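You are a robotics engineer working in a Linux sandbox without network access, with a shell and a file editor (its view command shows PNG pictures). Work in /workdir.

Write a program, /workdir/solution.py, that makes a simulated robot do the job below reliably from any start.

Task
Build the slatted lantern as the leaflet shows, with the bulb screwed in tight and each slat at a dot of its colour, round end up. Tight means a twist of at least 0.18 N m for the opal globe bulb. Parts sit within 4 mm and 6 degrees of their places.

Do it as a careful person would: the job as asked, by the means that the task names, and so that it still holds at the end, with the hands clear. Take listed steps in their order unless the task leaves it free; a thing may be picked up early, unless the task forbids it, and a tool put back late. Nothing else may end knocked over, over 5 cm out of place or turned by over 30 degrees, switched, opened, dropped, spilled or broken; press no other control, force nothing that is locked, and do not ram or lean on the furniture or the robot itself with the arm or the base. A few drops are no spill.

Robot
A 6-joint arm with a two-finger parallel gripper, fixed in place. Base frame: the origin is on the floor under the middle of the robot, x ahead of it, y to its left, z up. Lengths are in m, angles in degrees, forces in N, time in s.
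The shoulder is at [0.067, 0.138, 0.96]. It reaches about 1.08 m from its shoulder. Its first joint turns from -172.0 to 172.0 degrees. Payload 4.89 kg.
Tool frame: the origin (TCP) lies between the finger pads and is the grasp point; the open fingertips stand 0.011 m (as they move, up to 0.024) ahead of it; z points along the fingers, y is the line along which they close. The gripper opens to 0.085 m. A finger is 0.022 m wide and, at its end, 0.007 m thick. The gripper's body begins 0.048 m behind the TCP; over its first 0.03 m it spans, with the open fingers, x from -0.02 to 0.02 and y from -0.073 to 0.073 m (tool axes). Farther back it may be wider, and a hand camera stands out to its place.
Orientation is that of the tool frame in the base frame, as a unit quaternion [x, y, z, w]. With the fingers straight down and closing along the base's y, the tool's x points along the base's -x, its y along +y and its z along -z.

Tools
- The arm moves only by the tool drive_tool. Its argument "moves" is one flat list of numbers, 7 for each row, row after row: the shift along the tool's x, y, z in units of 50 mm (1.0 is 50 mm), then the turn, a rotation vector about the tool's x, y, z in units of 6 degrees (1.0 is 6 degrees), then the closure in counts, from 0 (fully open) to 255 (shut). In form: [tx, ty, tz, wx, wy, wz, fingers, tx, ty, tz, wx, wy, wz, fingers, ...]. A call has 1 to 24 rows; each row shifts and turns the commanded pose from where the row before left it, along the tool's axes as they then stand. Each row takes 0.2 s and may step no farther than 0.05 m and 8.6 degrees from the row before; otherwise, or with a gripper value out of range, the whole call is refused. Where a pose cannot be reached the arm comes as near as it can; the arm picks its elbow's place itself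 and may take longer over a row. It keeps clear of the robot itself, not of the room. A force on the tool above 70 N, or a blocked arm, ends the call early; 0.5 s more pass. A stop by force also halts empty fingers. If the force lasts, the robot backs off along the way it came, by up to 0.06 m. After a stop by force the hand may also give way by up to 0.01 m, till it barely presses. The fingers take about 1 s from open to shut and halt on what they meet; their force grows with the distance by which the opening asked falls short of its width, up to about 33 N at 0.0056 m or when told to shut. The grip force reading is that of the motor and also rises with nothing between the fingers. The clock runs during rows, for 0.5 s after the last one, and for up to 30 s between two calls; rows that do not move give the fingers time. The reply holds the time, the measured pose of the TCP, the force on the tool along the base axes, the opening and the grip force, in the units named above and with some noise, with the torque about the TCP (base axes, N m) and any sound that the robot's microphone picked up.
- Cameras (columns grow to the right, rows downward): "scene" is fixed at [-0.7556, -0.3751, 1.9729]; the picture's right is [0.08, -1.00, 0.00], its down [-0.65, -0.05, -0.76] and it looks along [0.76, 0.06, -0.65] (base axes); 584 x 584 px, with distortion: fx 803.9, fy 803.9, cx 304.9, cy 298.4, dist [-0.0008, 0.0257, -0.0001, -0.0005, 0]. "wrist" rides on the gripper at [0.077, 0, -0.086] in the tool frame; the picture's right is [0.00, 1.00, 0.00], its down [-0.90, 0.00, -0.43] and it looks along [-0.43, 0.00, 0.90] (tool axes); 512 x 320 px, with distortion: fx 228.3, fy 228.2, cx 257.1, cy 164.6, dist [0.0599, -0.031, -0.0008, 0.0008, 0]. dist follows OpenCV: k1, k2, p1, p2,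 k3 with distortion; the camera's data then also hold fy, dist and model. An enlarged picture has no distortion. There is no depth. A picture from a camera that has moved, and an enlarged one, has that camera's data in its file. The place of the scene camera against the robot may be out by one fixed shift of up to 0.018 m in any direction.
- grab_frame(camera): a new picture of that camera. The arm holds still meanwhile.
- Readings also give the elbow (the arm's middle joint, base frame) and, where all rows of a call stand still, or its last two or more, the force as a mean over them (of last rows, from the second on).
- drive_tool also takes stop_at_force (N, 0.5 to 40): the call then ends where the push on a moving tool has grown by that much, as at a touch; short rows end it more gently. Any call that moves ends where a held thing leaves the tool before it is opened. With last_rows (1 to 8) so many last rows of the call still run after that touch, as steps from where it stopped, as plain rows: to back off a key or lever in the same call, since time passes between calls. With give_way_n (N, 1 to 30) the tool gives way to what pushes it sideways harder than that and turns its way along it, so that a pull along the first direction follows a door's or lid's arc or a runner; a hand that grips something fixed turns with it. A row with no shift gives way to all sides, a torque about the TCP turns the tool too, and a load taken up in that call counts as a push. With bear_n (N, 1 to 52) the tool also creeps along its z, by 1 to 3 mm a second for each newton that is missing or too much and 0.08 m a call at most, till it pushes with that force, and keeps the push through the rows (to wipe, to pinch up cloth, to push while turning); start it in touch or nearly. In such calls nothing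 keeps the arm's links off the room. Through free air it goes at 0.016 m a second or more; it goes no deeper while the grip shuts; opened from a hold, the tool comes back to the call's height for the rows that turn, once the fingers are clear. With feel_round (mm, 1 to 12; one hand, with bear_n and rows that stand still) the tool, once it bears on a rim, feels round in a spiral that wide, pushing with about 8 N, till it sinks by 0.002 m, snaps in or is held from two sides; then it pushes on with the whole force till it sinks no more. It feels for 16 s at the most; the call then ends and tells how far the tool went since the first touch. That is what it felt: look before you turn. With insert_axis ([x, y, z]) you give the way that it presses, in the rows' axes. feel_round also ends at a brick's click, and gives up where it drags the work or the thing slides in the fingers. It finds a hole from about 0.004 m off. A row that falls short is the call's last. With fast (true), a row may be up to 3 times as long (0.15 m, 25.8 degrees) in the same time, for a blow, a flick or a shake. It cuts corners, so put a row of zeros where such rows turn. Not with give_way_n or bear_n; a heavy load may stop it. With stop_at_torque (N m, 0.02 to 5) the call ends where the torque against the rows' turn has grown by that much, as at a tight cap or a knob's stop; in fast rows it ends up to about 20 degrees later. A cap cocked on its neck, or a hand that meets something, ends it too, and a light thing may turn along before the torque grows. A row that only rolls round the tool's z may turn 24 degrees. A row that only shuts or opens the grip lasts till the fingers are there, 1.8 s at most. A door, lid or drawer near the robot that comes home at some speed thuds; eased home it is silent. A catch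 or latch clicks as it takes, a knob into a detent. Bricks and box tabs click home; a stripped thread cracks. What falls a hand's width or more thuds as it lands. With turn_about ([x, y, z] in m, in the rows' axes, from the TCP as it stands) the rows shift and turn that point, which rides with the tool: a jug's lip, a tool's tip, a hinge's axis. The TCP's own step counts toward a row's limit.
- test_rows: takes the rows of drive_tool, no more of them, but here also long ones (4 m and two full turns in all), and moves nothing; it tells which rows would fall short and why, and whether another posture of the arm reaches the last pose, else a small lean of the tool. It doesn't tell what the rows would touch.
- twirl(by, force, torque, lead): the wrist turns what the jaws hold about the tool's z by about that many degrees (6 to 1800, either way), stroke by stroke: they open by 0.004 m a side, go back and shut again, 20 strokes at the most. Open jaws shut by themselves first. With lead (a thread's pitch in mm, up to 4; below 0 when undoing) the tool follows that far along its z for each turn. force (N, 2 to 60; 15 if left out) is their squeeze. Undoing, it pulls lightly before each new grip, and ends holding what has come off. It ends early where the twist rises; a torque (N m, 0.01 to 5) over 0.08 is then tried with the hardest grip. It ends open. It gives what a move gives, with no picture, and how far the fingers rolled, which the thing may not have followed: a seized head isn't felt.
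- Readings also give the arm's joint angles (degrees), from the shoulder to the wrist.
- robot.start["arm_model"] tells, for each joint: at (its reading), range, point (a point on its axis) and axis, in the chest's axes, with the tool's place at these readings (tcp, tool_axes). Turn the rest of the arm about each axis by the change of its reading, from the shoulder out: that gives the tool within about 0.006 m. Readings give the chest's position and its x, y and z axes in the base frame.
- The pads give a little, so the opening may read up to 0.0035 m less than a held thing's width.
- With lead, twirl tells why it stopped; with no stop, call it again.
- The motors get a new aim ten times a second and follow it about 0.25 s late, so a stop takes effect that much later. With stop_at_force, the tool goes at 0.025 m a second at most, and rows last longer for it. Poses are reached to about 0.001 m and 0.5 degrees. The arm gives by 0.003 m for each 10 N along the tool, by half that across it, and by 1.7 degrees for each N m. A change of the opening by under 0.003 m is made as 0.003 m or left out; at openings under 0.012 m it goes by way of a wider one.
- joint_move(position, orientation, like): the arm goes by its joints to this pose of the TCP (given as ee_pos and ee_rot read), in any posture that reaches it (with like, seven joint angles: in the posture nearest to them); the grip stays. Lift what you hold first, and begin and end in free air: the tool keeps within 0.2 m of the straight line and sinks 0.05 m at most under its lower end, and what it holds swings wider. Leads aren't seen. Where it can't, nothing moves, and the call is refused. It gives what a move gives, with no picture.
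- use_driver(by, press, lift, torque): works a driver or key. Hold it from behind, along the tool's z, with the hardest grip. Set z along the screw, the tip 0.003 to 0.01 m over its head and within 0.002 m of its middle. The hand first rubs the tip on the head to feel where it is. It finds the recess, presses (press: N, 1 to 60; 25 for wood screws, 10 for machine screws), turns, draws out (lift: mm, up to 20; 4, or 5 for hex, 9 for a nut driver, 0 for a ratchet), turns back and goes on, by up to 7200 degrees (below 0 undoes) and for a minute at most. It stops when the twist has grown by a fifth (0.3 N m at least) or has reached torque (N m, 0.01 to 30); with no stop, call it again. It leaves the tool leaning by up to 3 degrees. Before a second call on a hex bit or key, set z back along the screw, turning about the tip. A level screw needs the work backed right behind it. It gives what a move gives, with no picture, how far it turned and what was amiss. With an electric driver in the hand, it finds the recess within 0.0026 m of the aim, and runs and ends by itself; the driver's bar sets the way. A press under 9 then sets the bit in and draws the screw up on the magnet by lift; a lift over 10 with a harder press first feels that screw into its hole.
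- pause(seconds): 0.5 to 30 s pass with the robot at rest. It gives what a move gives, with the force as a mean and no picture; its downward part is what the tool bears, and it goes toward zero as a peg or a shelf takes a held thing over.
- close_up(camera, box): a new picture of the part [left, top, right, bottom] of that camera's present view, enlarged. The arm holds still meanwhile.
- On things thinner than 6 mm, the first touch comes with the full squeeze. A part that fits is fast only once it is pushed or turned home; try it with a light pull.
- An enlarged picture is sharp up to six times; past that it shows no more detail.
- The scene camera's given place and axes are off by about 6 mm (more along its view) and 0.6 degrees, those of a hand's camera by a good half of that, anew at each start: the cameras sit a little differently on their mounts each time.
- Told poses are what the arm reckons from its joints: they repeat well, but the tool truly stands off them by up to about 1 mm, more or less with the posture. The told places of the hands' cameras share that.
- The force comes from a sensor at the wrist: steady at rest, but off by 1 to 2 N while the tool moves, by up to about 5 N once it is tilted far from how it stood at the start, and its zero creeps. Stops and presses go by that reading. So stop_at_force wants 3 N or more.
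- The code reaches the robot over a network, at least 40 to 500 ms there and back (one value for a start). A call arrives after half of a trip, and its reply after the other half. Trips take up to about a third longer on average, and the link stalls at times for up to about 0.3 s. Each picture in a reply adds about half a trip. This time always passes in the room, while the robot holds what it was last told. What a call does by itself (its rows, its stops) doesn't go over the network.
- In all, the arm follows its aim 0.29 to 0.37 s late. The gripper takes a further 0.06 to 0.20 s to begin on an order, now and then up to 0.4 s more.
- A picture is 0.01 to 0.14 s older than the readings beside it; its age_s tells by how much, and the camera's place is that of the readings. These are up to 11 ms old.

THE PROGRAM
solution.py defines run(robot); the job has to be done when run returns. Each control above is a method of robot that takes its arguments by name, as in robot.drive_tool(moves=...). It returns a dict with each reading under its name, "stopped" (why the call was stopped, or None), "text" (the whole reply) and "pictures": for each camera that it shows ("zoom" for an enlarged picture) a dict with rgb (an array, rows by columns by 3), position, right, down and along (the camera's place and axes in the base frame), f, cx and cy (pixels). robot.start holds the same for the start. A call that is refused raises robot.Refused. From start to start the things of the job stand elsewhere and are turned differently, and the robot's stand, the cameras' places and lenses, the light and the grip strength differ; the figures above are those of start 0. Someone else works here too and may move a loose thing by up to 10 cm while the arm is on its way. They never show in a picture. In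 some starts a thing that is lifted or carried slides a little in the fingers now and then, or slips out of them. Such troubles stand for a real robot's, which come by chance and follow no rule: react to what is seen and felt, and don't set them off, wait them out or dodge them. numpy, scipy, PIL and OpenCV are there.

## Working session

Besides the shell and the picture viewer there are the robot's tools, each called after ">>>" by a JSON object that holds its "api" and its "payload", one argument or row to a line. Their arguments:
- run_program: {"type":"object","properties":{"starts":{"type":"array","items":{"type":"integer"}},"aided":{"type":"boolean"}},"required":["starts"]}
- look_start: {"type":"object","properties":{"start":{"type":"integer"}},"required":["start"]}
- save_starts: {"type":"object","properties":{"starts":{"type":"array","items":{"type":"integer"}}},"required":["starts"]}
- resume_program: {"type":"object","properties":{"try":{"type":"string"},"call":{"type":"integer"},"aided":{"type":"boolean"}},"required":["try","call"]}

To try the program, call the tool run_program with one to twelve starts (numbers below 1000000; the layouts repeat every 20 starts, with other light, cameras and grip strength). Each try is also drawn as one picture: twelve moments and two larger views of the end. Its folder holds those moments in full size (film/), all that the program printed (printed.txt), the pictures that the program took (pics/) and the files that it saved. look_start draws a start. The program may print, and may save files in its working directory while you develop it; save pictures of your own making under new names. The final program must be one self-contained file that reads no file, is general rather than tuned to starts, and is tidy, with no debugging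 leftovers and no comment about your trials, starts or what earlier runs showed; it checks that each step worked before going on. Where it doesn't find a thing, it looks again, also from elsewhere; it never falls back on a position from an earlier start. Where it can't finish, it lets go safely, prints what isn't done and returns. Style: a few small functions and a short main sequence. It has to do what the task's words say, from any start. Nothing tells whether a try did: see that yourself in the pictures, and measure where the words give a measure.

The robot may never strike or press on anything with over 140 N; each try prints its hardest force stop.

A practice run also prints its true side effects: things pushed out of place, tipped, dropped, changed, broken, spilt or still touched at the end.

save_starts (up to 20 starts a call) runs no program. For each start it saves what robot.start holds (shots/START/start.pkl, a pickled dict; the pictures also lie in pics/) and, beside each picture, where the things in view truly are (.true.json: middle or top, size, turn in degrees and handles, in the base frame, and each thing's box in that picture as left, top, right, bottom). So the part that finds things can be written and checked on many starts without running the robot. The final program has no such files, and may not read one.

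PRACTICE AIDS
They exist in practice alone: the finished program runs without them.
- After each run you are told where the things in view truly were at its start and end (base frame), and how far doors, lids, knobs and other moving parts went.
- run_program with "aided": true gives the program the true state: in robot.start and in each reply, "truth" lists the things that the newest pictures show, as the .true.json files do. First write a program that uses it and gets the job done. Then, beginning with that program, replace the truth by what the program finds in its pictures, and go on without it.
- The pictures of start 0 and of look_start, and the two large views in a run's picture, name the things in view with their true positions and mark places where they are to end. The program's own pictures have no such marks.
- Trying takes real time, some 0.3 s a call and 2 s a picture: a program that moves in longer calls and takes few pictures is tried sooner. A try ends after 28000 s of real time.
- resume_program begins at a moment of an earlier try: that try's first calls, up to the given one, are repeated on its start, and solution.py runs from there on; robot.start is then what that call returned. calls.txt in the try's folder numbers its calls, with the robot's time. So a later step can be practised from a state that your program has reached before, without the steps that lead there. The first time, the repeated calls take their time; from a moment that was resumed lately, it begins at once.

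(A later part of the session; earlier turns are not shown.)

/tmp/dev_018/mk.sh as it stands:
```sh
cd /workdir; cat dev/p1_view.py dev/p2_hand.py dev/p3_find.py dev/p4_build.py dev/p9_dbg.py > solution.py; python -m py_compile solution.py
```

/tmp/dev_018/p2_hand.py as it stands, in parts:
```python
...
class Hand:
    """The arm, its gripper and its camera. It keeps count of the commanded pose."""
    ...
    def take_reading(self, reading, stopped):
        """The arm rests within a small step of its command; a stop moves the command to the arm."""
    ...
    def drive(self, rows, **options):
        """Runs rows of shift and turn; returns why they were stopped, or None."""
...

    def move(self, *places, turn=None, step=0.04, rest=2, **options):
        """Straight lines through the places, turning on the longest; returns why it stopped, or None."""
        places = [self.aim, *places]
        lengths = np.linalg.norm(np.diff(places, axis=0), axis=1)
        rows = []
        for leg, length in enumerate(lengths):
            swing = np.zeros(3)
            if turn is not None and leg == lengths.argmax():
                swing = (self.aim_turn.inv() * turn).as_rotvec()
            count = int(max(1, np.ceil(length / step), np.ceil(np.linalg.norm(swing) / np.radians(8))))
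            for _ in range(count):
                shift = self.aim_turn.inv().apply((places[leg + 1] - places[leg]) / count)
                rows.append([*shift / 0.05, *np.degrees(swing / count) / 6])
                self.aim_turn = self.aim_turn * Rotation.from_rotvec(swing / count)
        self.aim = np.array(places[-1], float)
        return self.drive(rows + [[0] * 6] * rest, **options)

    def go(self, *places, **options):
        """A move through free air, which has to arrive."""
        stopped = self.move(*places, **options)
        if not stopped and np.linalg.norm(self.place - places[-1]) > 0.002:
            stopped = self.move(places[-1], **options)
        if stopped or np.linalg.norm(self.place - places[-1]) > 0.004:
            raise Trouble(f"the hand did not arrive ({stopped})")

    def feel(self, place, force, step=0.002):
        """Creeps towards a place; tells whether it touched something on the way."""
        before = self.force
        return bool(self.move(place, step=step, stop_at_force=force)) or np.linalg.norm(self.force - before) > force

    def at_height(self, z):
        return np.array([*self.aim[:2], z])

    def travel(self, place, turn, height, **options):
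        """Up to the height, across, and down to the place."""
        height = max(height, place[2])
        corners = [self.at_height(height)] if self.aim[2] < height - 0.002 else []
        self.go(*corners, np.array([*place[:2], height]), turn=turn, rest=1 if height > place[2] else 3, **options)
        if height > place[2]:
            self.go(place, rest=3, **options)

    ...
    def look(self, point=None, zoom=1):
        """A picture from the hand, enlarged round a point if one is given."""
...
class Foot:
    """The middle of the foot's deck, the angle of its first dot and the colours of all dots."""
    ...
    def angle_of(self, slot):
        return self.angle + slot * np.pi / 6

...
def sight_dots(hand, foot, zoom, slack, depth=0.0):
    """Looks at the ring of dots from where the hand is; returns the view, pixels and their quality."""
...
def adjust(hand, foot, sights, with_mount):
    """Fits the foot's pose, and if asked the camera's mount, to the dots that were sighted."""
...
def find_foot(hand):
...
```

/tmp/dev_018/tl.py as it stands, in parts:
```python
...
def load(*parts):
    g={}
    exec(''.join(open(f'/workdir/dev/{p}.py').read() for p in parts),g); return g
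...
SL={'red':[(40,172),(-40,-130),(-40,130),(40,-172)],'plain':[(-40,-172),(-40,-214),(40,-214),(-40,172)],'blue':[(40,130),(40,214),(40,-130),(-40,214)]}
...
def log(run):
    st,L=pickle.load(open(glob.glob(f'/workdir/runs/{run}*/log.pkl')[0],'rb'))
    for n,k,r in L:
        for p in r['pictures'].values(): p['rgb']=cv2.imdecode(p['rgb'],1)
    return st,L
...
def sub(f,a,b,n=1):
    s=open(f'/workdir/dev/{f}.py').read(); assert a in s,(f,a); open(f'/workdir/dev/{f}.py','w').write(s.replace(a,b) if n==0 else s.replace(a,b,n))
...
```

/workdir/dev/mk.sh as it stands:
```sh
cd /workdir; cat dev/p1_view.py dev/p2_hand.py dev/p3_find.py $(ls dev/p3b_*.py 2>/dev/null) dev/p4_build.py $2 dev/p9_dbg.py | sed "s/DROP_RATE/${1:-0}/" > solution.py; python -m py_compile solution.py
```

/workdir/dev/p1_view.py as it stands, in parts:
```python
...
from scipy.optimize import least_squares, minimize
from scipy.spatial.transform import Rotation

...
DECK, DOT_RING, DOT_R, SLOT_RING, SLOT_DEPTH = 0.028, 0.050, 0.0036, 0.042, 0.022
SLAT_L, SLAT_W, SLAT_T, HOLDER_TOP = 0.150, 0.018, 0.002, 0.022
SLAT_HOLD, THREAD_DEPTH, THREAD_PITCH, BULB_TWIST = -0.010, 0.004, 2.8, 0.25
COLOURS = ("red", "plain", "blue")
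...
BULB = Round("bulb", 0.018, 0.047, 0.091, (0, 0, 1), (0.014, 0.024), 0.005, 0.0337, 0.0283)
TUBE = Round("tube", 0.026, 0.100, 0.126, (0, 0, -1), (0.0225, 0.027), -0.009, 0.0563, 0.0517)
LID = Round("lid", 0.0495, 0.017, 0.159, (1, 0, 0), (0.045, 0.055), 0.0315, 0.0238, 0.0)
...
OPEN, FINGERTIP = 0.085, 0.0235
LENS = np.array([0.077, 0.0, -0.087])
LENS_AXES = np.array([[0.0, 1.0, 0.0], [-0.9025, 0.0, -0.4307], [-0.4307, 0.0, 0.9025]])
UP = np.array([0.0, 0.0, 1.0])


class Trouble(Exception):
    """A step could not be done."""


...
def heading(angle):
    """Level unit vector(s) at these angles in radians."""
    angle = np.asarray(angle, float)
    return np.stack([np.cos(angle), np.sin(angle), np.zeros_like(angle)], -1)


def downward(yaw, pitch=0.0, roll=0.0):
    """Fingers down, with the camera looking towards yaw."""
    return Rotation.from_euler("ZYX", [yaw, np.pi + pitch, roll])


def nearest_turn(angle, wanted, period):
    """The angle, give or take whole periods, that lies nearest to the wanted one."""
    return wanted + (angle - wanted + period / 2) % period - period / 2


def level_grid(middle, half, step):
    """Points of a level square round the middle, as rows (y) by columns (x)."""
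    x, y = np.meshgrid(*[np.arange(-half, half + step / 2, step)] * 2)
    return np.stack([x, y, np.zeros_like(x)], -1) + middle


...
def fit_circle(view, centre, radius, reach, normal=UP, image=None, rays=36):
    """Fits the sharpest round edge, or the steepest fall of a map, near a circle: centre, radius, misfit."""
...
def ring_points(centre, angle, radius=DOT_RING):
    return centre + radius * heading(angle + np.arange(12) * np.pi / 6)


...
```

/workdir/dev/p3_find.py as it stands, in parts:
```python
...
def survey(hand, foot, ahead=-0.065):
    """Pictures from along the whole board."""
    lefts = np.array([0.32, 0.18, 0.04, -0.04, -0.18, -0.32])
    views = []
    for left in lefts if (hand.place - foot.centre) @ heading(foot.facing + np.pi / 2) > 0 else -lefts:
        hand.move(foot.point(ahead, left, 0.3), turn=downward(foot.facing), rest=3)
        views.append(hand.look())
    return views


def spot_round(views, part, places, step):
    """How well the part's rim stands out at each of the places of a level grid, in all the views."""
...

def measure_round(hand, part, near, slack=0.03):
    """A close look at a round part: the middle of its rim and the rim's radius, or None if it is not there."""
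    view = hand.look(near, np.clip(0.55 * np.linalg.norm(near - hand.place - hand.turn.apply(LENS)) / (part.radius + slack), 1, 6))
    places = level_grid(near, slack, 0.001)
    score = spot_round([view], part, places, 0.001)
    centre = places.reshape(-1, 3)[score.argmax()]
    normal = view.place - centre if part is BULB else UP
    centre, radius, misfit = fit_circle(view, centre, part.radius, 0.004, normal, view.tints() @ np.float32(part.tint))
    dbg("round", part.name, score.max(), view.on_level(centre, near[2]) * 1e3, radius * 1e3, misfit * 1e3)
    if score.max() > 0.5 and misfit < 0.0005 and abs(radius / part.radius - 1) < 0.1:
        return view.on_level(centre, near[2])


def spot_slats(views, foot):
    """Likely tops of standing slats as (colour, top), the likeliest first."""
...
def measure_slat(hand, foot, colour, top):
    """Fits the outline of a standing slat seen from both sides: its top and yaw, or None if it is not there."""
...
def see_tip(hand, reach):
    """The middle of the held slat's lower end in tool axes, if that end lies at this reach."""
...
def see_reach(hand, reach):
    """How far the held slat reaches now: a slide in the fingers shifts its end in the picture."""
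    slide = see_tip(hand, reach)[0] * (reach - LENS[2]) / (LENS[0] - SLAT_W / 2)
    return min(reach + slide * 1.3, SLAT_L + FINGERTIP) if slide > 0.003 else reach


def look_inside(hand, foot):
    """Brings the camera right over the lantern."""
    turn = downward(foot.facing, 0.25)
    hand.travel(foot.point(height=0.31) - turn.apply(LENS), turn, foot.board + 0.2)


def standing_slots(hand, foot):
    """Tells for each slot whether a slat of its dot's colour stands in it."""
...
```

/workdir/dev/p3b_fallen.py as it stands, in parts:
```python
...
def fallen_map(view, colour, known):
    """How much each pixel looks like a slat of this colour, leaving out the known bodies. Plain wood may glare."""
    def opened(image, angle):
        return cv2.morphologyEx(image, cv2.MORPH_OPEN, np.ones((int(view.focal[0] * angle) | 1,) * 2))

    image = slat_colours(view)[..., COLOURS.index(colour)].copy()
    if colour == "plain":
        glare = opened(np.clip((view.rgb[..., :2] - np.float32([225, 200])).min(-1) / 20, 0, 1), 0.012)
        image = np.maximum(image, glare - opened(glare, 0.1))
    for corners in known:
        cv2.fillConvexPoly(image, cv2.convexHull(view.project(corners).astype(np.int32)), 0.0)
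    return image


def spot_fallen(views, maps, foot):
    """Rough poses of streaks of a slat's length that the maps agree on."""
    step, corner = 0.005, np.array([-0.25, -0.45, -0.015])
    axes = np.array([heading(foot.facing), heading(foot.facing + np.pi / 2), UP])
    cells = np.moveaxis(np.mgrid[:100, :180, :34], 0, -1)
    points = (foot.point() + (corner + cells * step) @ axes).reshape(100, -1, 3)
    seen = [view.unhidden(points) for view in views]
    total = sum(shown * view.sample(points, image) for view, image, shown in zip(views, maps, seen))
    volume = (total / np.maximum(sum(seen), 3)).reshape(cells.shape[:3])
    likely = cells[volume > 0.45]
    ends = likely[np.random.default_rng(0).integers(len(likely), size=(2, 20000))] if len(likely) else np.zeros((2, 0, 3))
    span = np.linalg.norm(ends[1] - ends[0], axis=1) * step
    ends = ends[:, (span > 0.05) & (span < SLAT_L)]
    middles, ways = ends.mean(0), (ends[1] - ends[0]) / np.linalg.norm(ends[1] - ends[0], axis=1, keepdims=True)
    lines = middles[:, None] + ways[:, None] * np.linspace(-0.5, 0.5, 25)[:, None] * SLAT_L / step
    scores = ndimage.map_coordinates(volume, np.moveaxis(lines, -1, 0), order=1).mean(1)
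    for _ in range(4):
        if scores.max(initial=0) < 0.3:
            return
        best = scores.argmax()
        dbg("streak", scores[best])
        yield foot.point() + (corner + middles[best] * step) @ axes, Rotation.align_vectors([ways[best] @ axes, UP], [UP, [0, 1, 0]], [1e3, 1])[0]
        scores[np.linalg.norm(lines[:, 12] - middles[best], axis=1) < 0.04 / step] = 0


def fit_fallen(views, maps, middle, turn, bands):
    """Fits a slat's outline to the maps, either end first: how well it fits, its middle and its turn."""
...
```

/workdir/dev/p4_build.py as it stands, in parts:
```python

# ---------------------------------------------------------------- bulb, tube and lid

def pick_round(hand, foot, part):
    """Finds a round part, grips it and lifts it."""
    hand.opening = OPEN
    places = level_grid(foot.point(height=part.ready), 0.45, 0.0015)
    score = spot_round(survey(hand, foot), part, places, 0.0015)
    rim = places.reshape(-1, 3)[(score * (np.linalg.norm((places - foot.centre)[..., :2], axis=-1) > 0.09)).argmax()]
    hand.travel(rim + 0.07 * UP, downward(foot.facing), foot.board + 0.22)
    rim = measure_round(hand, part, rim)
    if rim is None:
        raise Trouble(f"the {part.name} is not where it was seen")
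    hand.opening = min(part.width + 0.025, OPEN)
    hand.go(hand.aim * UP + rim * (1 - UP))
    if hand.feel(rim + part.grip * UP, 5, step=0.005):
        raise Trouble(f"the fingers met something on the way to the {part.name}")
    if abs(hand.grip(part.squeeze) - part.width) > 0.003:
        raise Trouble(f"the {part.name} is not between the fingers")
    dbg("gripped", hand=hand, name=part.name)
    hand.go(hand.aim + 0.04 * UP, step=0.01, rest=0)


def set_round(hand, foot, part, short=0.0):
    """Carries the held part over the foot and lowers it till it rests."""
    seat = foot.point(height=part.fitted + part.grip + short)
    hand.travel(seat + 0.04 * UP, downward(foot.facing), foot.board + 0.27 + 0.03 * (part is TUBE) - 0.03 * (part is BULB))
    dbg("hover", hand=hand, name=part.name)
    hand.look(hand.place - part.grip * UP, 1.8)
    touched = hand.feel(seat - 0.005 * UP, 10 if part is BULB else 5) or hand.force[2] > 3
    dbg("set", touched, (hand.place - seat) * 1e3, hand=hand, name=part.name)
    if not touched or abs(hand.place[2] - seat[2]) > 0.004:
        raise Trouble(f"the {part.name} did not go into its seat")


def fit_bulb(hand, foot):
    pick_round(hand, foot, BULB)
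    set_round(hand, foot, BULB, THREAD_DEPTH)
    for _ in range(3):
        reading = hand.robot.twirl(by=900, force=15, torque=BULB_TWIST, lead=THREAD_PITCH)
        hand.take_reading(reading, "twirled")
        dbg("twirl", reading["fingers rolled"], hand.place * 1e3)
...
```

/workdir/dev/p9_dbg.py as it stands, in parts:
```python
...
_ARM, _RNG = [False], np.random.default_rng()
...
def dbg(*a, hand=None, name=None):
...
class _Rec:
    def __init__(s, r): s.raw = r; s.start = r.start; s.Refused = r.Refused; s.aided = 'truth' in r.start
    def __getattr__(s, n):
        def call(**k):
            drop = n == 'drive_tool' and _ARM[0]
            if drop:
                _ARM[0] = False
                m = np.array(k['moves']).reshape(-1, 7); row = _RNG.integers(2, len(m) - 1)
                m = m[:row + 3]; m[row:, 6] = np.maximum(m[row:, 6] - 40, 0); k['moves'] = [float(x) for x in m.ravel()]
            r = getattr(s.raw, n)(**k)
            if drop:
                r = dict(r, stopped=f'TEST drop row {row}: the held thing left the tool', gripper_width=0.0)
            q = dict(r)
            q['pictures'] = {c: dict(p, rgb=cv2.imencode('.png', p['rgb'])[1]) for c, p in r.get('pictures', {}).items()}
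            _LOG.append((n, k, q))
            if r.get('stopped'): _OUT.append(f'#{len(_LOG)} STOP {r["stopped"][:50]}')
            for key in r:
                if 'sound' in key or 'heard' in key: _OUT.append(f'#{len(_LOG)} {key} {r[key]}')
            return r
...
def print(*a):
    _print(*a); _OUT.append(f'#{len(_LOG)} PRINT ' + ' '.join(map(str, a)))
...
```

```bash
cd /workdir; cat > /tmp/e.py <<'E'
from tl import *
# ---- constants
sub('p1_view','from scipy.spatial.transform import Rotation','from scipy.sparse.csgraph import dijkstra\nfrom scipy.spatial.transform import Rotation')
sub('p1_view','SLAT_L, SLAT_W, SLAT_T, HOLDER_TOP = 0.150, 0.018, 0.002, 0.022\nSLAT_HOLD, THREAD_DEPTH, THREAD_PITCH, BULB_TWIST = -0.010, 0.004, 2.8, 0.25',
 'SLAT_L, SLAT_W, SLAT_T, HOLDER_TOP, KNOB_R, KNOB_TOP = 0.150, 0.018, 0.002, 0.022, 0.012, 0.046\nSLAT_REACH, TIP_HEIGHT, THREAD_DEPTH, THREAD_PITCH, BULB_TWIST = 0.140, 0.050, 0.004, 2.8, 0.25')
sub('p1_view','UP = np.array([0.0, 0.0, 1.0])','''UP = np.array([0.0, 0.0, 1.0])

# The shut hand's half thickness and half width along its z, and how much of the opening adds to that width.
HAND_Z, HAND_X, HAND_Y, HAND_SPREAD = np.array([
    (-0.300, 0.050, 0.050, 0.0), (-0.140, 0.058, 0.042, 0.0), (-0.095, 0.058, 0.045, 0.0), (-0.070, 0.030, 0.063, 0.15),
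    (-0.025, 0.020, 0.031, 0.5), (0.000, 0.012, 0.016, 0.5), (0.015, 0.011, 0.012, 0.5), (FINGERTIP, 0.011, 0.008, 0.5)]).T''')
# ---- hand
s=open('/workdir/dev/p2_hand.py').read()
a=s.index('    def move(self'); b=s.index('    def go(self')
s=s[:a]+'''    def plan(self, places, turn, step, sweep):
        """Rows for straight lines through the places. The turn is made on the longest, never past the wrist's stop."""
        angles = np.array([(r * downward(0).inv()).as_euler("ZYX") for r in (self.aim_turn, turn)])
        angles[:, 0] = nearest_turn(angles[:, 0], np.radians(self.reading["joint angles"][0]), 2 * np.pi)
        legs = np.diff([self.aim, *places], axis=0)
        lengths = np.linalg.norm(legs, axis=1)
        rows, now, before = [], angles[0], self.aim_turn
        for k, leg in enumerate(legs):
            swing = (angles[1] - angles[0]) * (k == lengths.argmax())
            count = int(max(1, np.ceil(lengths[k] / step), np.ceil(np.abs(swing).sum() / np.radians(sweep))))
            for _ in range(count):
                now = now + swing / count
                after = Rotation.from_euler("ZYX", now) * downward(0)
                rows.append([*before.inv().apply(leg / count) / 0.05, *(before.inv() * after).as_rotvec(degrees=True) / 6])
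                before = after
        return rows

    def reaches(self, *places, turn):
        reply = self.robot.test_rows(moves=[float(x) for row in self.plan(places, turn, 0.25, 30) for x in (*row, 0)])
        dbg("test_rows", {k: v for k, v in reply.items() if k != "pictures"})
        return "short" not in reply["text"] or "no row" in reply["text"].lower()

    def move(self, *places, turn=None, step=0.04, rest=2, **options):
        """Moves through the places; returns why it stopped, or None."""
        turn = self.aim_turn if turn is None else turn
        rows = self.plan(places, turn, step, 8)
        self.aim, self.aim_turn = np.array(places[-1], float), turn
        return self.drive(rows + [[0] * 6] * rest, **options)

'''+s[b:]
open('/workdir/dev/p2_hand.py','w').write(s)
# ---- finding
sub('p3_find','''    views = []
    for left in lefts if''','''    views, hand.opening = [], OPEN
    for left in lefts if''')
sub('p3_find','''def measure_round(''','''def locate_round(views, foot, part):
    """The likeliest place of a round part's rim, as it stands beside the foot."""
    places = level_grid(foot.point(height=part.ready), 0.45, 0.0015)
    apart = np.linalg.norm((places - foot.centre)[..., :2], axis=-1) > 0.09
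    return places.reshape(-1, 3)[(spot_round(views, part, places, 0.0015) * apart).argmax()]


def measure_round(''')
s=open('/workdir/dev/p3b_fallen.py').read()
s=s.replace('''        image = np.maximum(image, glare - opened(glare, 0.1))
''','''        image = np.maximum(image, glare)
        image -= opened(image, 0.12)
''')
s=s.replace('''        scores[np.linalg.norm(lines[:, 12] - middles[best], axis=1) < 0.04 / step] = 0
''','''        scores[np.linalg.norm(np.cross(middles - middles[best], ways[best]), axis=1) < 0.02 / step] = 0
''').replace('''axis=1) * step
    ends = ends[:, (span''','''axis=1) * step
    ends = ends[:, (span''').replace('''order=1).mean(1)
''','''order=1).mean(1)
    scores[lines[..., 2].min(1) * step > 0.07] = 0
''')
s+='''

def measure_fallen(hand, foot, stock, colour, middle, turn):
    """A close look at a fallen slat from four sides: its middle and turn, or None if it is not there."""
    views = []
    for ahead, left in ((-0.04, 0.11), (-0.13, 0.0), (-0.04, -0.11), (0.05, 0.0)):
        slant = downward(foot.facing, 0.22 + np.arctan2(ahead, foot.board + 0.32 - middle[2]))
        camera = middle * (1 - UP) + foot.point(ahead, left, 0.32) - foot.centre * (1 - UP)
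        hand.move(camera - slant.apply(LENS), turn=slant, rest=3)
        views.append(hand.look(middle, 2))
    maps = [fallen_map(view, colour, stock.bodies(colour)) for view in views]
    score, middle, turn = fit_fallen(views, maps, middle, turn, (0.004, 0.002))
    dbg("fallen", colour, score, middle * 1e3, "tilt", np.degrees(np.arccos(turn.apply(UP)[2])), "roll", np.degrees(np.arcsin(turn.apply([1, 0, 0])[2])),
        "true", [(t["centre"], t["tilt"]) for t in hand.robot.truth if t["name"] == colour + " slat" and t["tilt"] > 2])
    if score > 0.3:
        return middle, turn if turn.apply([0, 1, 0])[2] > 0 else turn * Rotation.from_euler("z", np.pi)


def find_fallen(hand, foot, stock, colour):
    """Searches the table for a fallen slat of this colour: its middle and turn."""
    views = stock.views + survey(hand, foot, 0.06)
    maps = [fallen_map(view, colour, stock.bodies(colour)) for view in views]
    fits = [fit_fallen(views, maps, *rough, (0.008, 0.004)) for rough in spot_fallen(views, maps, foot)]
    for score, middle, turn in sorted(fits, key=lambda fit: -fit[0]):
        pose = measure_fallen(hand, foot, stock, colour, middle, turn) if score > 0.2 else None
        if pose:
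            return pose
    raise Trouble(f"a {colour} slat is nowhere to be seen")


# ---------------------------------------------------------------- what stands where

def patch(middle, yaw, length, width, height):
    """Points on the top of a block, or of a cylinder of that length as its radius if it has no width."""
    x, y = np.meshgrid(*[np.linspace(-half, half, int(half / 0.0015) + 2) for half in (length, width or length)])
    points = middle + x[..., None] * heading(yaw) + y[..., None] * heading(yaw + np.pi / 2) + height * UP
    return points.reshape(-1, 3) if width else points[np.hypot(x, y) < length + 0.001]


class Stock:
    """The slats that stand in the holders and in the lantern, and whatever else is on the board."""

    def __init__(self, hand, foot, stands):
        self.foot, self.stands, self.holders = foot, stands, []
        self.filled = np.zeros(12, bool)
        self.review(hand)

    def review(self, hand):
        """Looks afresh. Once the holders are known, only a slat right over one of them counts as standing."""
        self.views = survey(hand, self.foot)
        self.lid = locate_round(self.views, self.foot, LID) * (1 - UP) + self.foot.board * UP
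        spotted = [(colour, top) for colour, top in spot_slats(self.views, self.foot)
                   if min((np.linalg.norm(top - SLAT_L * UP - holder) for holder in self.holders), default=0) < 0.005]
        self.slats = {colour: [top for seen, top in spotted if seen == colour][:len(self.empty(colour))] for colour in COLOURS}
        self.holders = self.holders or [top - SLAT_L * UP for top in self.tops()]
        dbg("stock", {colour: len(tops) for colour, tops in self.slats.items()})

    def empty(self, colour):
        return [slot for slot in range(12) if self.foot.colours[slot] == colour and not self.filled[slot]]

    def tops(self):
        return [top for tops in self.slats.values() for top in tops]

    def standing(self, colour):
        """Top and yaw of every standing slat of this colour."""
        foot = self.foot
        return [(top, foot.facing) for top in self.slats[colour]] + [
            (foot.slot(slot) + (SLAT_L - SLOT_DEPTH) * UP, foot.angle_of(slot) + np.pi / 2)
            for slot in np.flatnonzero(self.filled) if foot.colours[slot] == colour]

    def bodies(self, colour):
        """Corners of the standing things that have this colour."""
        bodies = [np.vstack([patch(top, yaw, 0.011, 0.003, height) for height in (0.002, HOLDER_TOP - SLAT_L)])
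                  for top, yaw in self.standing(colour)]
        tube = np.vstack([ring_points(self.foot.point(height=height), 0, 0.03) for height in (DECK, TUBE.fitted)])
        return bodies + [tube] * (colour == "plain")

    def clutter(self):
        """Points on all that the hand has to keep clear of."""
        foot, ground = self.foot, self.foot.point()
        points = [patch(ground, foot.facing, 0.059, 0.059, 0.011), patch(ground, 0, 0.056, 0, DECK),
                  patch(ground, foot.facing, 0.068, 0.022, 0.011), patch(ground, foot.facing, 0.022, 0.068, 0.011),
                  patch(ground, 0, 0.028, 0, TUBE.fitted),
                  patch(self.lid, 0, LID.radius, 0, LID.ready + 0.003), patch(self.lid, 0, KNOB_R, 0, KNOB_TOP)]
        points += [patch(holder, foot.facing, 0.013, 0.006, HOLDER_TOP) for holder in self.holders]
        points += [patch(stand * (1 - UP), 0, 0.024, 0, foot.board + HOLDER_TOP) for stand in self.stands]
        points += [patch(top, yaw, SLAT_W / 2, SLAT_T / 2, -depth)
                   for colour in COLOURS for top, yaw in self.standing(colour) for depth in np.arange(0, 0.13, 0.004)]
        return np.vstack(points)

    def free_path(self, start, goal):
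        """The shortest level way for a hanging slat that keeps clear of the standing slats and the lantern."""
        posts = [(top, 0.028) for top in self.tops()] + [(self.foot.centre, 0.068)]
        nodes = np.vstack([start, goal] + [ring_points(post, 0, 1.1 * radius) for post, radius in posts]) * (1 - UP)
        legs = nodes[None] - nodes[:, None]
        cost = np.linalg.norm(legs, axis=-1) + 0.003
        for post, radius in posts:
            towards = (post * (1 - UP) - nodes)[:, None]
            share = np.clip((towards * legs).sum(-1) / ((legs ** 2).sum(-1) + 1e-12), 0, 1)
            cost += 100 * np.clip(radius - np.linalg.norm(towards - share[..., None] * legs, axis=-1), 0, None)
        following = dijkstra(cost, indices=1, return_predecessors=True)[1]
        path = [following[0]]
        while path[-1] != 1:
            path.append(following[path[-1]])
        return nodes[path] + start[2] * UP
'''
open('/workdir/dev/p3b_fallen.py','w').write(s)

open('/workdir/dev/p4_build.py','w').write('''

# ---------------------------------------------------------------- bulb, tube and lid

def pick_round(hand, foot, part):
    """Finds a round part, grips it and lifts it; returns where it stood."""
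    rim = locate_round(survey(hand, foot), foot, part)
    hand.travel(rim + 0.07 * UP, downward(foot.facing), foot.board + 0.22)
    rim = measure_round(hand, part, rim)
    if rim is None:
        raise Trouble(f"the {part.name} is not where it was seen")
    hand.opening = min(part.width + 0.025, OPEN)
    hand.go(hand.aim * UP + rim * (1 - UP))
    if hand.feel(rim + part.grip * UP, 5, step=0.005):
        raise Trouble(f"the fingers met something on the way to the {part.name}")
    if abs(hand.grip(part.squeeze) - part.width) > 0.003:
        raise Trouble(f"the {part.name} is not between the fingers")
    dbg("gripped", hand=hand, name=part.name)
    hand.go(hand.aim + 0.04 * UP, step=0.01, rest=0)
    return rim


def set_round(hand, foot, part, short=0.0):
    """Carries the held part over the foot and lowers it till it rests."""
    seat = foot.point(height=part.fitted + part.grip + short)
    hand.travel(seat + 0.04 * UP, downward(foot.facing), foot.board + 0.27 + 0.03 * (part is TUBE) - 0.03 * (part is BULB))
    dbg("hover", hand=hand, name=part.name)
    hand.look(hand.place - part.grip * UP, 1.8)
    touched = hand.feel(seat - 0.005 * UP, 10 if part is BULB else 5) or hand.force[2] > 3
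    dbg("set", touched, (hand.place - seat) * 1e3, hand=hand, name=part.name)
    if not touched or abs(hand.place[2] - seat[2]) > 0.004 + 0.02 * (part is TUBE):
        raise Trouble(f"the {part.name} did not go into its seat")


def fit_bulb(hand, foot):
    stand = pick_round(hand, foot, BULB)
    set_round(hand, foot, BULB, THREAD_DEPTH)
    for _ in range(3):
        reading = hand.robot.twirl(by=900, force=15, torque=BULB_TWIST, lead=THREAD_PITCH)
        hand.take_reading(reading, "twirled")
        dbg("twirl", reading["fingers rolled"], hand.place * 1e3)
        if "torque asked" in (reading["stopped"] or ""):
            break
    hand.opening = 0.06
    hand.grip(0.06)
    hand.go(hand.at_height(foot.board + 0.16), turn=None)
    hand.go(foot.point(height=0.16), turn=downward(foot.facing))
    measure_round(hand, BULB, foot.point(height=BULB.fitted), 0.01)
    look_inside(hand, foot)
    adjust(hand, foot, [sight_dots(hand, foot, 2.4, 0.01)], False)
    dbg("foot", foot.centre * 1e3, np.degrees(foot.angle))
    return stand


def fit_loose(hand, foot, part):
    stand = pick_round(hand, foot, part)
    set_round(hand, foot, part)
    hand.grip(min(part.width + 0.025, OPEN))
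    hand.go(hand.aim + 0.07 * UP, rest=3)
    measure_round(hand, part, foot.point(height=part.fitted), 0.01)
    return stand


# ---------------------------------------------------------------- taking up a fallen slat

Grip = namedtuple("Grip", "place turn opening merit")


def room(clutter, ground, grip):
    """The least gap round the hand at a grip and on its last 4 cm there. The fingertips may touch the ground."""
    wide = HAND_Y + HAND_SPREAD * grip.opening
    corners = np.vstack([np.stack([x * HAND_X, y * wide, HAND_Z], 1)[:-1] for x in (-1, 1) for y in (-1, 1)])
    gaps = [grip.place[2] + min(grip.turn.apply(corners)[:, 2].min(), grip.turn.apply(LENS)[2] - 0.025) - ground]
    for back in (0.0, 0.02, 0.04):
        local = (clutter - grip.place) @ grip.turn.as_matrix() + back * UP
        x, y, z = local.T
        gaps.append(np.max([abs(x) - np.interp(z, HAND_Z, HAND_X), abs(y) - np.interp(z, HAND_Z, wide), z - FINGERTIP], 0).min())
        gaps.append(np.linalg.norm(local - LENS + 0.01 * LENS_AXES[2], axis=1).min() - 0.022)
    return min(gaps)


def handy(place, turn, steepest):
    """Whether the wrist stays within its range and the forearm high at this pose."""
    outward = heading(np.arctan2(place[1], place[0]))
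    yaw = (turn * downward(0).inv()).as_euler("ZYX")[0]
    way = turn.apply(UP)
    return heading(yaw) @ outward > -0.6 and -way[2] > np.cos(np.radians(steepest if way @ outward < 0.15 else 40))


def ranked(clutter, ground, grips):
    """The grips that have room, the best first."""
    rated = [(room(clutter, ground, grip), grip) for grip in grips]
    rated.sort(key=lambda pair: -min(pair[0], 0.01) - pair[1].merit)
    dbg("ranked", len(rated), np.array([gap for gap, _ in rated[:5]]) * 1e3)
    return [grip for gap, grip in rated if gap > 0.001]


def face_grips(middle, turn):
    """Ways to take a slat by its faces from beyond its round end."""
    for overlap in (0.02, 0.03):
        place = middle + turn.apply(UP) * (SLAT_L / 2 - overlap + FINGERTIP)
        for side in "xy":
            grip = Grip(place, turn * Rotation.from_euler(side, np.pi), 0.012, overlap / 10)
            if handy(place, grip.turn, 68):
                yield grip


def edge_grips(middle, turn, ground):
    """Ways to take a slat by its edges from over its upper face."""
    for along in np.arange(-0.055, 0.061, 0.005):
        point = middle + along * turn.apply(UP)
        height = point[2] - ground
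        for slant in (90, 75, 60, 45, 30) if height > 0.02 and along > -0.02 else (90,):
            for depth in (min(0.006, height), min(0.001, height)) + (-0.004,) * (slant < 70):
                for side in (-1, 1):
                    held = turn * Rotation.from_euler("XZ", [180 - slant, 90 * side], degrees=True)
                    place = point + held.apply(UP) * (depth - FINGERTIP)
                    if handy(place, held, 42):
                        yield Grip(place, held, SLAT_W + 0.008, depth / 2 - abs(along + 0.01) / 30)


def rests(stock, grip, middle, turn):
    """Poses of the hand that leave the slat of this grip propped on the lid's knob, its round end free."""
    slope = np.arcsin(KNOB_TOP / 0.1)
    away = np.arctan2(*(stock.lid - stock.foot.centre)[1::-1])
    clutter, ground = stock.clutter(), stock.foot.board
    for swing in np.radians(np.arange(-90, 91, 10)):
        propped = Rotation.from_euler("ZX", [away + swing - np.pi / 2, slope - np.pi / 2]) * Rotation.from_euler("z", np.pi)
        centre = stock.lid + KNOB_TOP * UP - KNOB_R * heading(away + swing) + propped.apply([0, 0.002, SLAT_L / 2 - 0.1])
        change = propped * turn.inv()
        rest = Grip(centre + change.apply(grip.place - middle), change * grip.turn, grip.opening, -abs(swing) / 300)
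        lower_half = centre + propped.apply(np.outer(np.linspace(-SLAT_L / 2, 0, 15), UP))
        free = np.linalg.norm((clutter[:, None] - lower_half)[..., :2][clutter[:, 2] > ground + LID.ready + 0.004], axis=-1).min() > 0.014 \\
            if handy(rest.place, rest.turn, 42) else False
        if free and any(room(clutter, ground, after) > 0.002 for after in face_grips(centre, propped)):
            yield rest


def approach(hand, foot, grip):
    """Comes down on a grip and feels along the last of the way."""
    before = grip.place - 0.04 * grip.turn.apply(UP)
    hand.travel(before + 0.03 * UP, grip.turn, max(foot.board + 0.24, hand.aim[2]))
    if hand.feel(before, 5, step=0.005):
        raise Trouble("the hand met something on its way down")


def take(hand, foot, grip, width, beyond=0.0):
    """Closes the fingers on a slat at this grip and lifts it over all else."""
    hand.opening = grip.opening
    approach(hand, foot, grip)
    hand.feel(grip.place - 0.008 * grip.turn.apply(UP), 4, step=0.005)
    hand.feel(grip.place + beyond * grip.turn.apply(UP), 3, step=0.001)
    dbg("at grip", grip.turn.inv().apply(hand.place - grip.place) * 1e3, hand.force)
    if np.linalg.norm(hand.place - grip.place) > 0.006 or abs(hand.grip(0.0) - width) > width / 10 + 0.001:
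        raise Trouble("the fallen slat is not between the fingers")
    dbg("taken", hand=hand, name="slat")
    taken = grip._replace(place=hand.place, turn=hand.turn)
    hand.go(hand.aim + 0.02 * UP, step=0.005, rest=0)
    hand.go(hand.aim + 0.165 * UP, step=0.03)
    return taken


def prop_up(hand, foot, stock, middle, turn):
    """Takes a slat by its edges and lays it on the lid's knob; returns its pose there."""
    ground = min(foot.board, middle[2] - SLAT_L / 2 * abs(turn.apply(UP)[2]) + 0.002)
    clutter = stock.clutter()
    for grip in ranked(clutter, ground, edge_grips(middle, turn, ground))[:20]:
        rest = next(iter(ranked(clutter, foot.board, rests(stock, grip, middle, turn))), None)
        if rest and hand.reaches(grip.place, turn=grip.turn):
            break
    else:
        raise Trouble("there is no room to take up the fallen slat")
    dbg("edge grip", turn.inv().apply(grip.place - middle) * 1e3, "tilt", np.degrees(np.arccos(-grip.turn.apply(UP)[2])), "rest", rest.merit * 300)
    taken = take(hand, foot, grip, SLAT_W, 0.003)
    rest = rest._replace(place=rest.place + rest.turn.apply(grip.turn.inv().apply(taken.place - grip.place)))
    dbg("carry")
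    approach(hand, foot, rest)
    hand.feel(rest.place, 3)
    dbg("laid", (hand.place - rest.place) * 1e3, hand.force, hand=hand, name="slat")
    hand.grip(grip.opening)
    hand.go(hand.aim - 0.04 * rest.turn.apply(UP), step=0.01, rest=0)
    hand.go(hand.at_height(foot.board + 0.22), rest=0)
    change = rest.turn * taken.turn.inv()
    return rest.place + change.apply(middle - taken.place), change * turn


def rescue_slat(hand, foot, stock, colour):
    """Takes up a fallen slat so that it hangs from the fingers by its round end; returns how far it reaches."""
    pose = find_fallen(hand, foot, stock, colour)
    for _ in range(3):
        for grip in ranked(stock.clutter(), foot.board, face_grips(*pose)):
            if hand.reaches(grip.place, turn=grip.turn):
                taken = take(hand, foot, grip, SLAT_T)
                yaw = (taken.turn * downward(0).inv()).as_euler("ZYX")[0]
                hand.go(hand.aim, turn=downward(yaw))
                return np.linalg.norm(pose[0] - taken.place) + SLAT_L / 2
        pose = measure_fallen(hand, foot, stock, colour, *prop_up(hand, foot, stock, *pose))
        if pose is None:
            break
    raise Trouble(f"the fallen {colour} slat could not be taken up")


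# ---------------------------------------------------------------- slats

def draw_slat(hand, foot, stock, colour, slot):
    """Draws the nearest slat of this colour out of its holder; returns how far it reaches from the TCP."""
    hand.opening = 0.0135
    stock.slats[colour].sort(key=lambda top: -np.linalg.norm(top - foot.slot(slot)))
    found = measure_slat(hand, foot, colour, stock.slats[colour].pop())
    if found is None:
        raise Trouble(f"the {colour} slat is not where it was seen")
    top, yaw = found
    hand.go(top + 0.032 * UP, turn=downward(yaw))
    if hand.feel(hand.at_height(foot.board + SLAT_REACH), 5, step=0.005):
        raise Trouble("the fingers met something on the way to the slat")
    if not 0.001 < hand.grip(0.0) < 0.003:
        raise Trouble("the slat is not between the fingers")
    dbg("gripped", hand=hand, name="slat")
    hand.go(hand.aim + TIP_HEIGHT * UP, step=0.0125)
    return SLAT_REACH


def aim_tip(hand, foot, slot, tip):
    """Steers the slat's lower end over the slot, going by the slot's own dot."""
    outward = heading(foot.angle_of(slot))
    steps = np.array([[x, y, 0] for x in range(-12, 13) for y in range(-12, 13)]) / 1e3
    for _ in range(4):
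        view = hand.look(foot.slot(slot, DOT_RING), 6)
        dot, radius, misfit = fit_circle(view, foot.slot(slot, DOT_RING), DOT_R, 0.0022)
        left = (dot - (DOT_RING - SLOT_RING) * outward - hand.place - hand.turn.apply(tip)) * (1 - UP)
        dbg("aim", (dot - foot.slot(slot, DOT_RING))[:2] * 1e3, radius * 1e3, misfit * 1e3, left @ outward * 1e3, np.cross(outward, left)[2] * 1e3)
        if misfit > 0.0002 or abs(radius - DOT_R) > 0.0004:
            raise Trouble("the slot's dot is not to be seen")
        if abs(left @ outward) < 0.0006 and np.linalg.norm(left) < 0.0009:
            return
        rest = left - steps
        hand.go(hand.aim + steps[(np.linalg.norm(rest, axis=1) + np.abs(rest @ outward)).argmin()], rest=4)


def insert_slat(hand, foot, stock, slot, reach):
    """Carries the held slat low round the others, brings it in from outside the ring and lowers it into the slot."""
    turn = downward(nearest_turn(foot.angle_of(slot) + np.pi / 2, foot.facing, np.pi))
    outside = foot.slot(slot, 0.078) * (1 - UP)
    reach = see_reach(hand, reach)
    start = hand.at_height(max(hand.aim[2], foot.board + TIP_HEIGHT + reach))
    dbg("carry")
    hand.go(start, *stock.free_path(start, outside), step=0.025, rest=0)
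    hand.go(hand.aim, turn=turn, rest=3)
    dbg("held", hand=hand, name="slat")
    reach = see_reach(hand, reach)
    for _ in range(4):
        height = foot.board + TIP_HEIGHT + reach
        hand.go(hand.at_height(height), outside + height * UP, turn=turn, step=0.02, rest=3)
        tip = see_tip(hand, reach)
        hand.go((foot.slot(slot) - turn.apply(tip)) * (1 - UP) + height * UP, step=0.015, rest=0)
        if not hand.feel(hand.at_height(foot.centre[2] + reach + 0.005), 5, step=0.005):
            aim_tip(hand, foot, slot, tip)
            hand.feel(hand.at_height(foot.centre[2] + reach - 0.014), 6)
        depth = foot.centre[2] + reach - hand.place[2]
        dbg("inserted", depth * 1e3, hand.force, hand=hand, name="slat")
        if depth > 0.011:
            hand.grip(0.0085)
            hand.go(hand.at_height(foot.board + 0.2), step=0.02, rest=0)
            return
        reach -= depth
    raise Trouble("the slat does not go into its slot")


def let_go(hand, foot):
    """Lowers what the fingers hold till it touches, opens them and draws the hand up."""
    if 0.001 < hand.width and hand.opening < hand.width - 0.001:
        hand.feel(hand.at_height(foot.board + 0.02), 4, step=0.005)
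    hand.grip(min(hand.width + 0.012, OPEN))
    hand.move(hand.at_height(max(hand.aim[2], foot.board + 0.24)), step=0.02)


def fit_slats(hand, foot, stands):
    """Fills the slots colour by colour. A fallen slat is taken up first; if that fails, it waits for the others."""
    stock = Stock(hand, foot, stands)
    failures = dict.fromkeys(COLOURS, 0)
    for _ in range(30):
        due = [colour for colour in COLOURS if stock.empty(colour) and (stock.slats[colour] or failures[colour] < 3)]
        if not due:
            break
        colour = due[0]
        slot = stock.empty(colour)[0]
        fallen = len(stock.slats[colour]) < len(stock.empty(colour)) and failures[colour] < 3
        dbg("SLOT", slot, colour, "RESCUE" * fallen)
        try:
            reach = rescue_slat(hand, foot, stock, colour) if fallen else draw_slat(hand, foot, stock, colour, slot)
            insert_slat(hand, foot, stock, slot, reach)
        except Trouble as trouble:
            print("trying again:", trouble)
            dbg("LOST", hand=hand, name="slat")
            let_go(hand, foot)
        before, stock.filled = stock.filled, standing_slots(hand, foot)
        if stock.filled.sum() != before.sum() + 1:
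            failures[colour] += fallen
            stock.review(hand)
        elif not fallen:
            failures = {colour: min(count, 2) for colour, count in failures.items()}
    if not stock.filled.all():
        raise Trouble(f"{12 - stock.filled.sum()} of the slats are not in their slots")


def run(robot):
    hand = Hand(robot)
    try:
        foot = find_foot(hand)
        dbg("foot", foot.centre * 1e3, np.degrees(foot.angle), np.degrees(foot.facing), hand.mount[:3] * 1e3, np.degrees(hand.mount[3:]))
        stands = [fit_bulb(hand, foot), fit_loose(hand, foot, TUBE)]
        fit_slats(hand, foot, stands)
        fit_loose(hand, foot, LID)
    except Trouble as trouble:
        print("not done:", trouble)
        dbg("end", hand=hand, name="")
        hand.look()
''')
sub('p9_dbg',"s.aided = 'truth' in r.start","s.aided = 'truth' in r.start; s.truth = []")
sub('p9_dbg',"            q = dict(r)\n","            q = dict(r); s.truth = r.get('truth') or s.truth\n")
sub('p9_dbg',"row = _RNG.integers(2, len(m) - 1)","row = _RNG.integers(0, max(1, len(m) - 1))")
E
/tmp/py /tmp/e.py; sh dev/mk.sh 0.3; cat > /tmp/a.py <<'E'
from tl import *
g=load('p1_view','p2_hand','p3_find','p3b_fallen','p4_build'); g['dbg']=lambda *a,**k:print(*a)
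globals().update(g)
st,L=log('020_start5'); print([k for k in L[5][2]])
foot=Foot(np.array([0.625,-0.441,0.787]),np.radians(-45)); foot.facing=np.radians(-45); foot.colours=['red','plain','blue']*4
S=Stock.__new__(Stock); S.foot=foot; S.filled=np.zeros(12,bool); S.stands=[foot.point(-.03,.304),foot.point(-.09,-.31)]
S.slats={c:[foot.point((u-25)/1e3,v/1e3,.15) for u,v in SL[c]] for c in SL}; S.holders=[t-.15*UP for t in S.tops()]; S.lid=foot.point(.055,-.304)
print(len(S.clutter()))
top=S.slats['red'].pop(0); print((S.free_path(top,foot.slot(6,0.078))-foot.centre)@np.array([U,V]).T*1e3)
for name,m,a in (('lane',foot.point(-.025,.16,.001),V),('front',foot.point(-.1,0,.001),U*.5+V*.866),('lean',foot.point(.015,.19,.072),V*.28+UP*.96)):
    t=Rotation.align_vectors([a,UP],[UP,[0,1,0]],[1e3,1])[0]; t0=time.time()
    print(name,len(ranked(S.clutter(),foot.board,face_grips(m,t))))
    G=ranked(S.clutter(),foot.board,edge_grips(m,t,foot.board)); print(len(G),time.time()-t0)
    for q in G[:3]:
        print(' ',t.inv().apply(q.place-m)*1e3,t.inv().apply(q.turn.apply(UP)),t.inv().apply(q.turn.apply([0,1,0])))
        R=ranked(S.clutter(),foot.board,rests(S,q,m,t)); 
        for r in R[:2]: print('    rest',(r.place-S.lid)@np.array([U,V,UP]).T*1e3,r.turn.apply(UP)@np.array([U,V,UP]).T,r.merit*300,time.time()-t0)
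E
/tmp/py /tmp/a.py
```

```text
['stopped', 'text', '2.63 times; it has an f, cx and cy of its own', 'truth', 'pictures']
12463
[[ -6.78 151.78]
 [-78.     0.  ]]
ranked 0 []
lane 0
ranked 96 [-21.45 -21.45 -21.45 -21.45 -24.95]
0 0.35990428924560547
ranked 0 []
front 0
ranked 48 [8.5 8.5 8.5 8.5 8.5]
26 0.19748854637145996
  [  0.   22.5 -20. ] [-0. -1.  0.] [ 1. -0.  0.]
ranked 9 [  6.86   6.56   0.19  -6.21 -14.4 ]
    rest [-63.23  -0.28  47.05] [ 0.46  0.   -0.89] -1.3962634015954636 0.34710216522216797
    rest [-62.22 -11.26  47.05] [ 0.45  0.08 -0.89] -1.5707963267948963 0.3473334312438965
  [  0.   22.5 -20. ] [-0. -1.  0.] [ 1. -0.  0.]
ranked 9 [  6.86   6.56   0.19  -6.21 -14.4 ]
    rest [-63.23  -0.28  47.05] [ 0.46  0.   -0.89] -1.3962634015954636 0.4999353885650635
    rest [-62.22 -11.26  47.05] [ 0.45  0.08 -0.89] -1.5707963267948963 0.5002119541168213
  [  0.   22.5 -25. ] [-0. -1.  0.] [ 1. -0.  0.]
ranked 9 [  6.86   6.56  -1.01  -3.69 -15.42]
    rest [-67.67  -0.3   44.75] [ 0.46  0.   -0.89] -1.3962634015954636 0.6433281898498535
    rest [-66.58 -12.05  44.75] [ 0.45  0.08 -0.89] -1.5707963267948963 0.6434874534606934
ranked 2 [-13.08 -16.28]
lean 0
ranked 192 [8.37 8.37 9.48 9.48 9.32]
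84 0.6551191806793213
  [ 0.    8.75 20.16] [-0.   -0.5  -0.87] [ 1. -0.  0.]
ranked 9 [ 0.34 -0.28 -0.64 -0.44 -0.7 ]
  [ 0.    8.75 20.16] [ 0.   -0.5  -0.87] [-1. -0.  0.]
ranked 3 [ 0.34 -0.28 -0.64]
  [-0.   11.25 19.49] [ 0.   -0.5  -0.87] [-1. -0.  0.]
ranked 3 [2.89 2.27 1.9 ]
    rest [-0.1  22.99 55.23] [-0.    0.54 -0.84] -0.17453292519943295 1.0095038414001465
    rest [ 3.89 22.66 55.23] [ 0.09  0.53 -0.84] -0.3490658503988659 1.009645938873291
```

```bash
cd /workdir; ls; ls dev runs | head -80; wc -l dev/*.py; cat dev/mk.sh
```

```text
__pycache__
dev
pics
runs
shots
solution.py
start0
dev:
base.py
cal0.py
mk.sh
mont.py
p1_view.py
p2_hand.py
p3_find.py
p3b_fallen.py
p4_build.py
p9_dbg.py
pics.py
tl.py
x_round.py

runs:
002_start1
003_start1
004_start1
005_start1
006_start1
007_start4
008_start4
009_start4
010_start4
011_start4
012_start0
012_start15
012_start16
012_start3
012_start6
012_start8
013_start15
014_start3
015_start3
016_start0
016_start1
016_start2
016_start4
016_start5
016_start6
017_start1
017_start10
017_start11
017_start12
017_start13
017_start15
017_start4
017_start7
017_start8
017_start9
018_start1
018_start10
018_start13
018_start15
018_start4
019_start1
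019_start10
019_start13
019_start15
020_start0
020_start13
020_start15
020_start2
020_start3
020_start5
   67 dev/base.py
   57 dev/cal0.py
    9 dev/mont.py
  172 dev/p1_view.py
  213 dev/p2_hand.py
  150 dev/p3_find.py
  181 dev/p3b_fallen.py
  317 dev/p4_build.py
   53 dev/p9_dbg.py
    9 dev/pics.py
   35 dev/tl.py
   29 dev/x_round.py
 1292 total
cd /workdir; cat dev/p1_view.py dev/p2_hand.py dev/p3_find.py $(ls dev/p3b_*.py 2>/dev/null) dev/p4_build.py $2 dev/p9_dbg.py | sed "s/DROP_RATE/${1:-0}/" > solution.py; python -m py_compile solution.py
```

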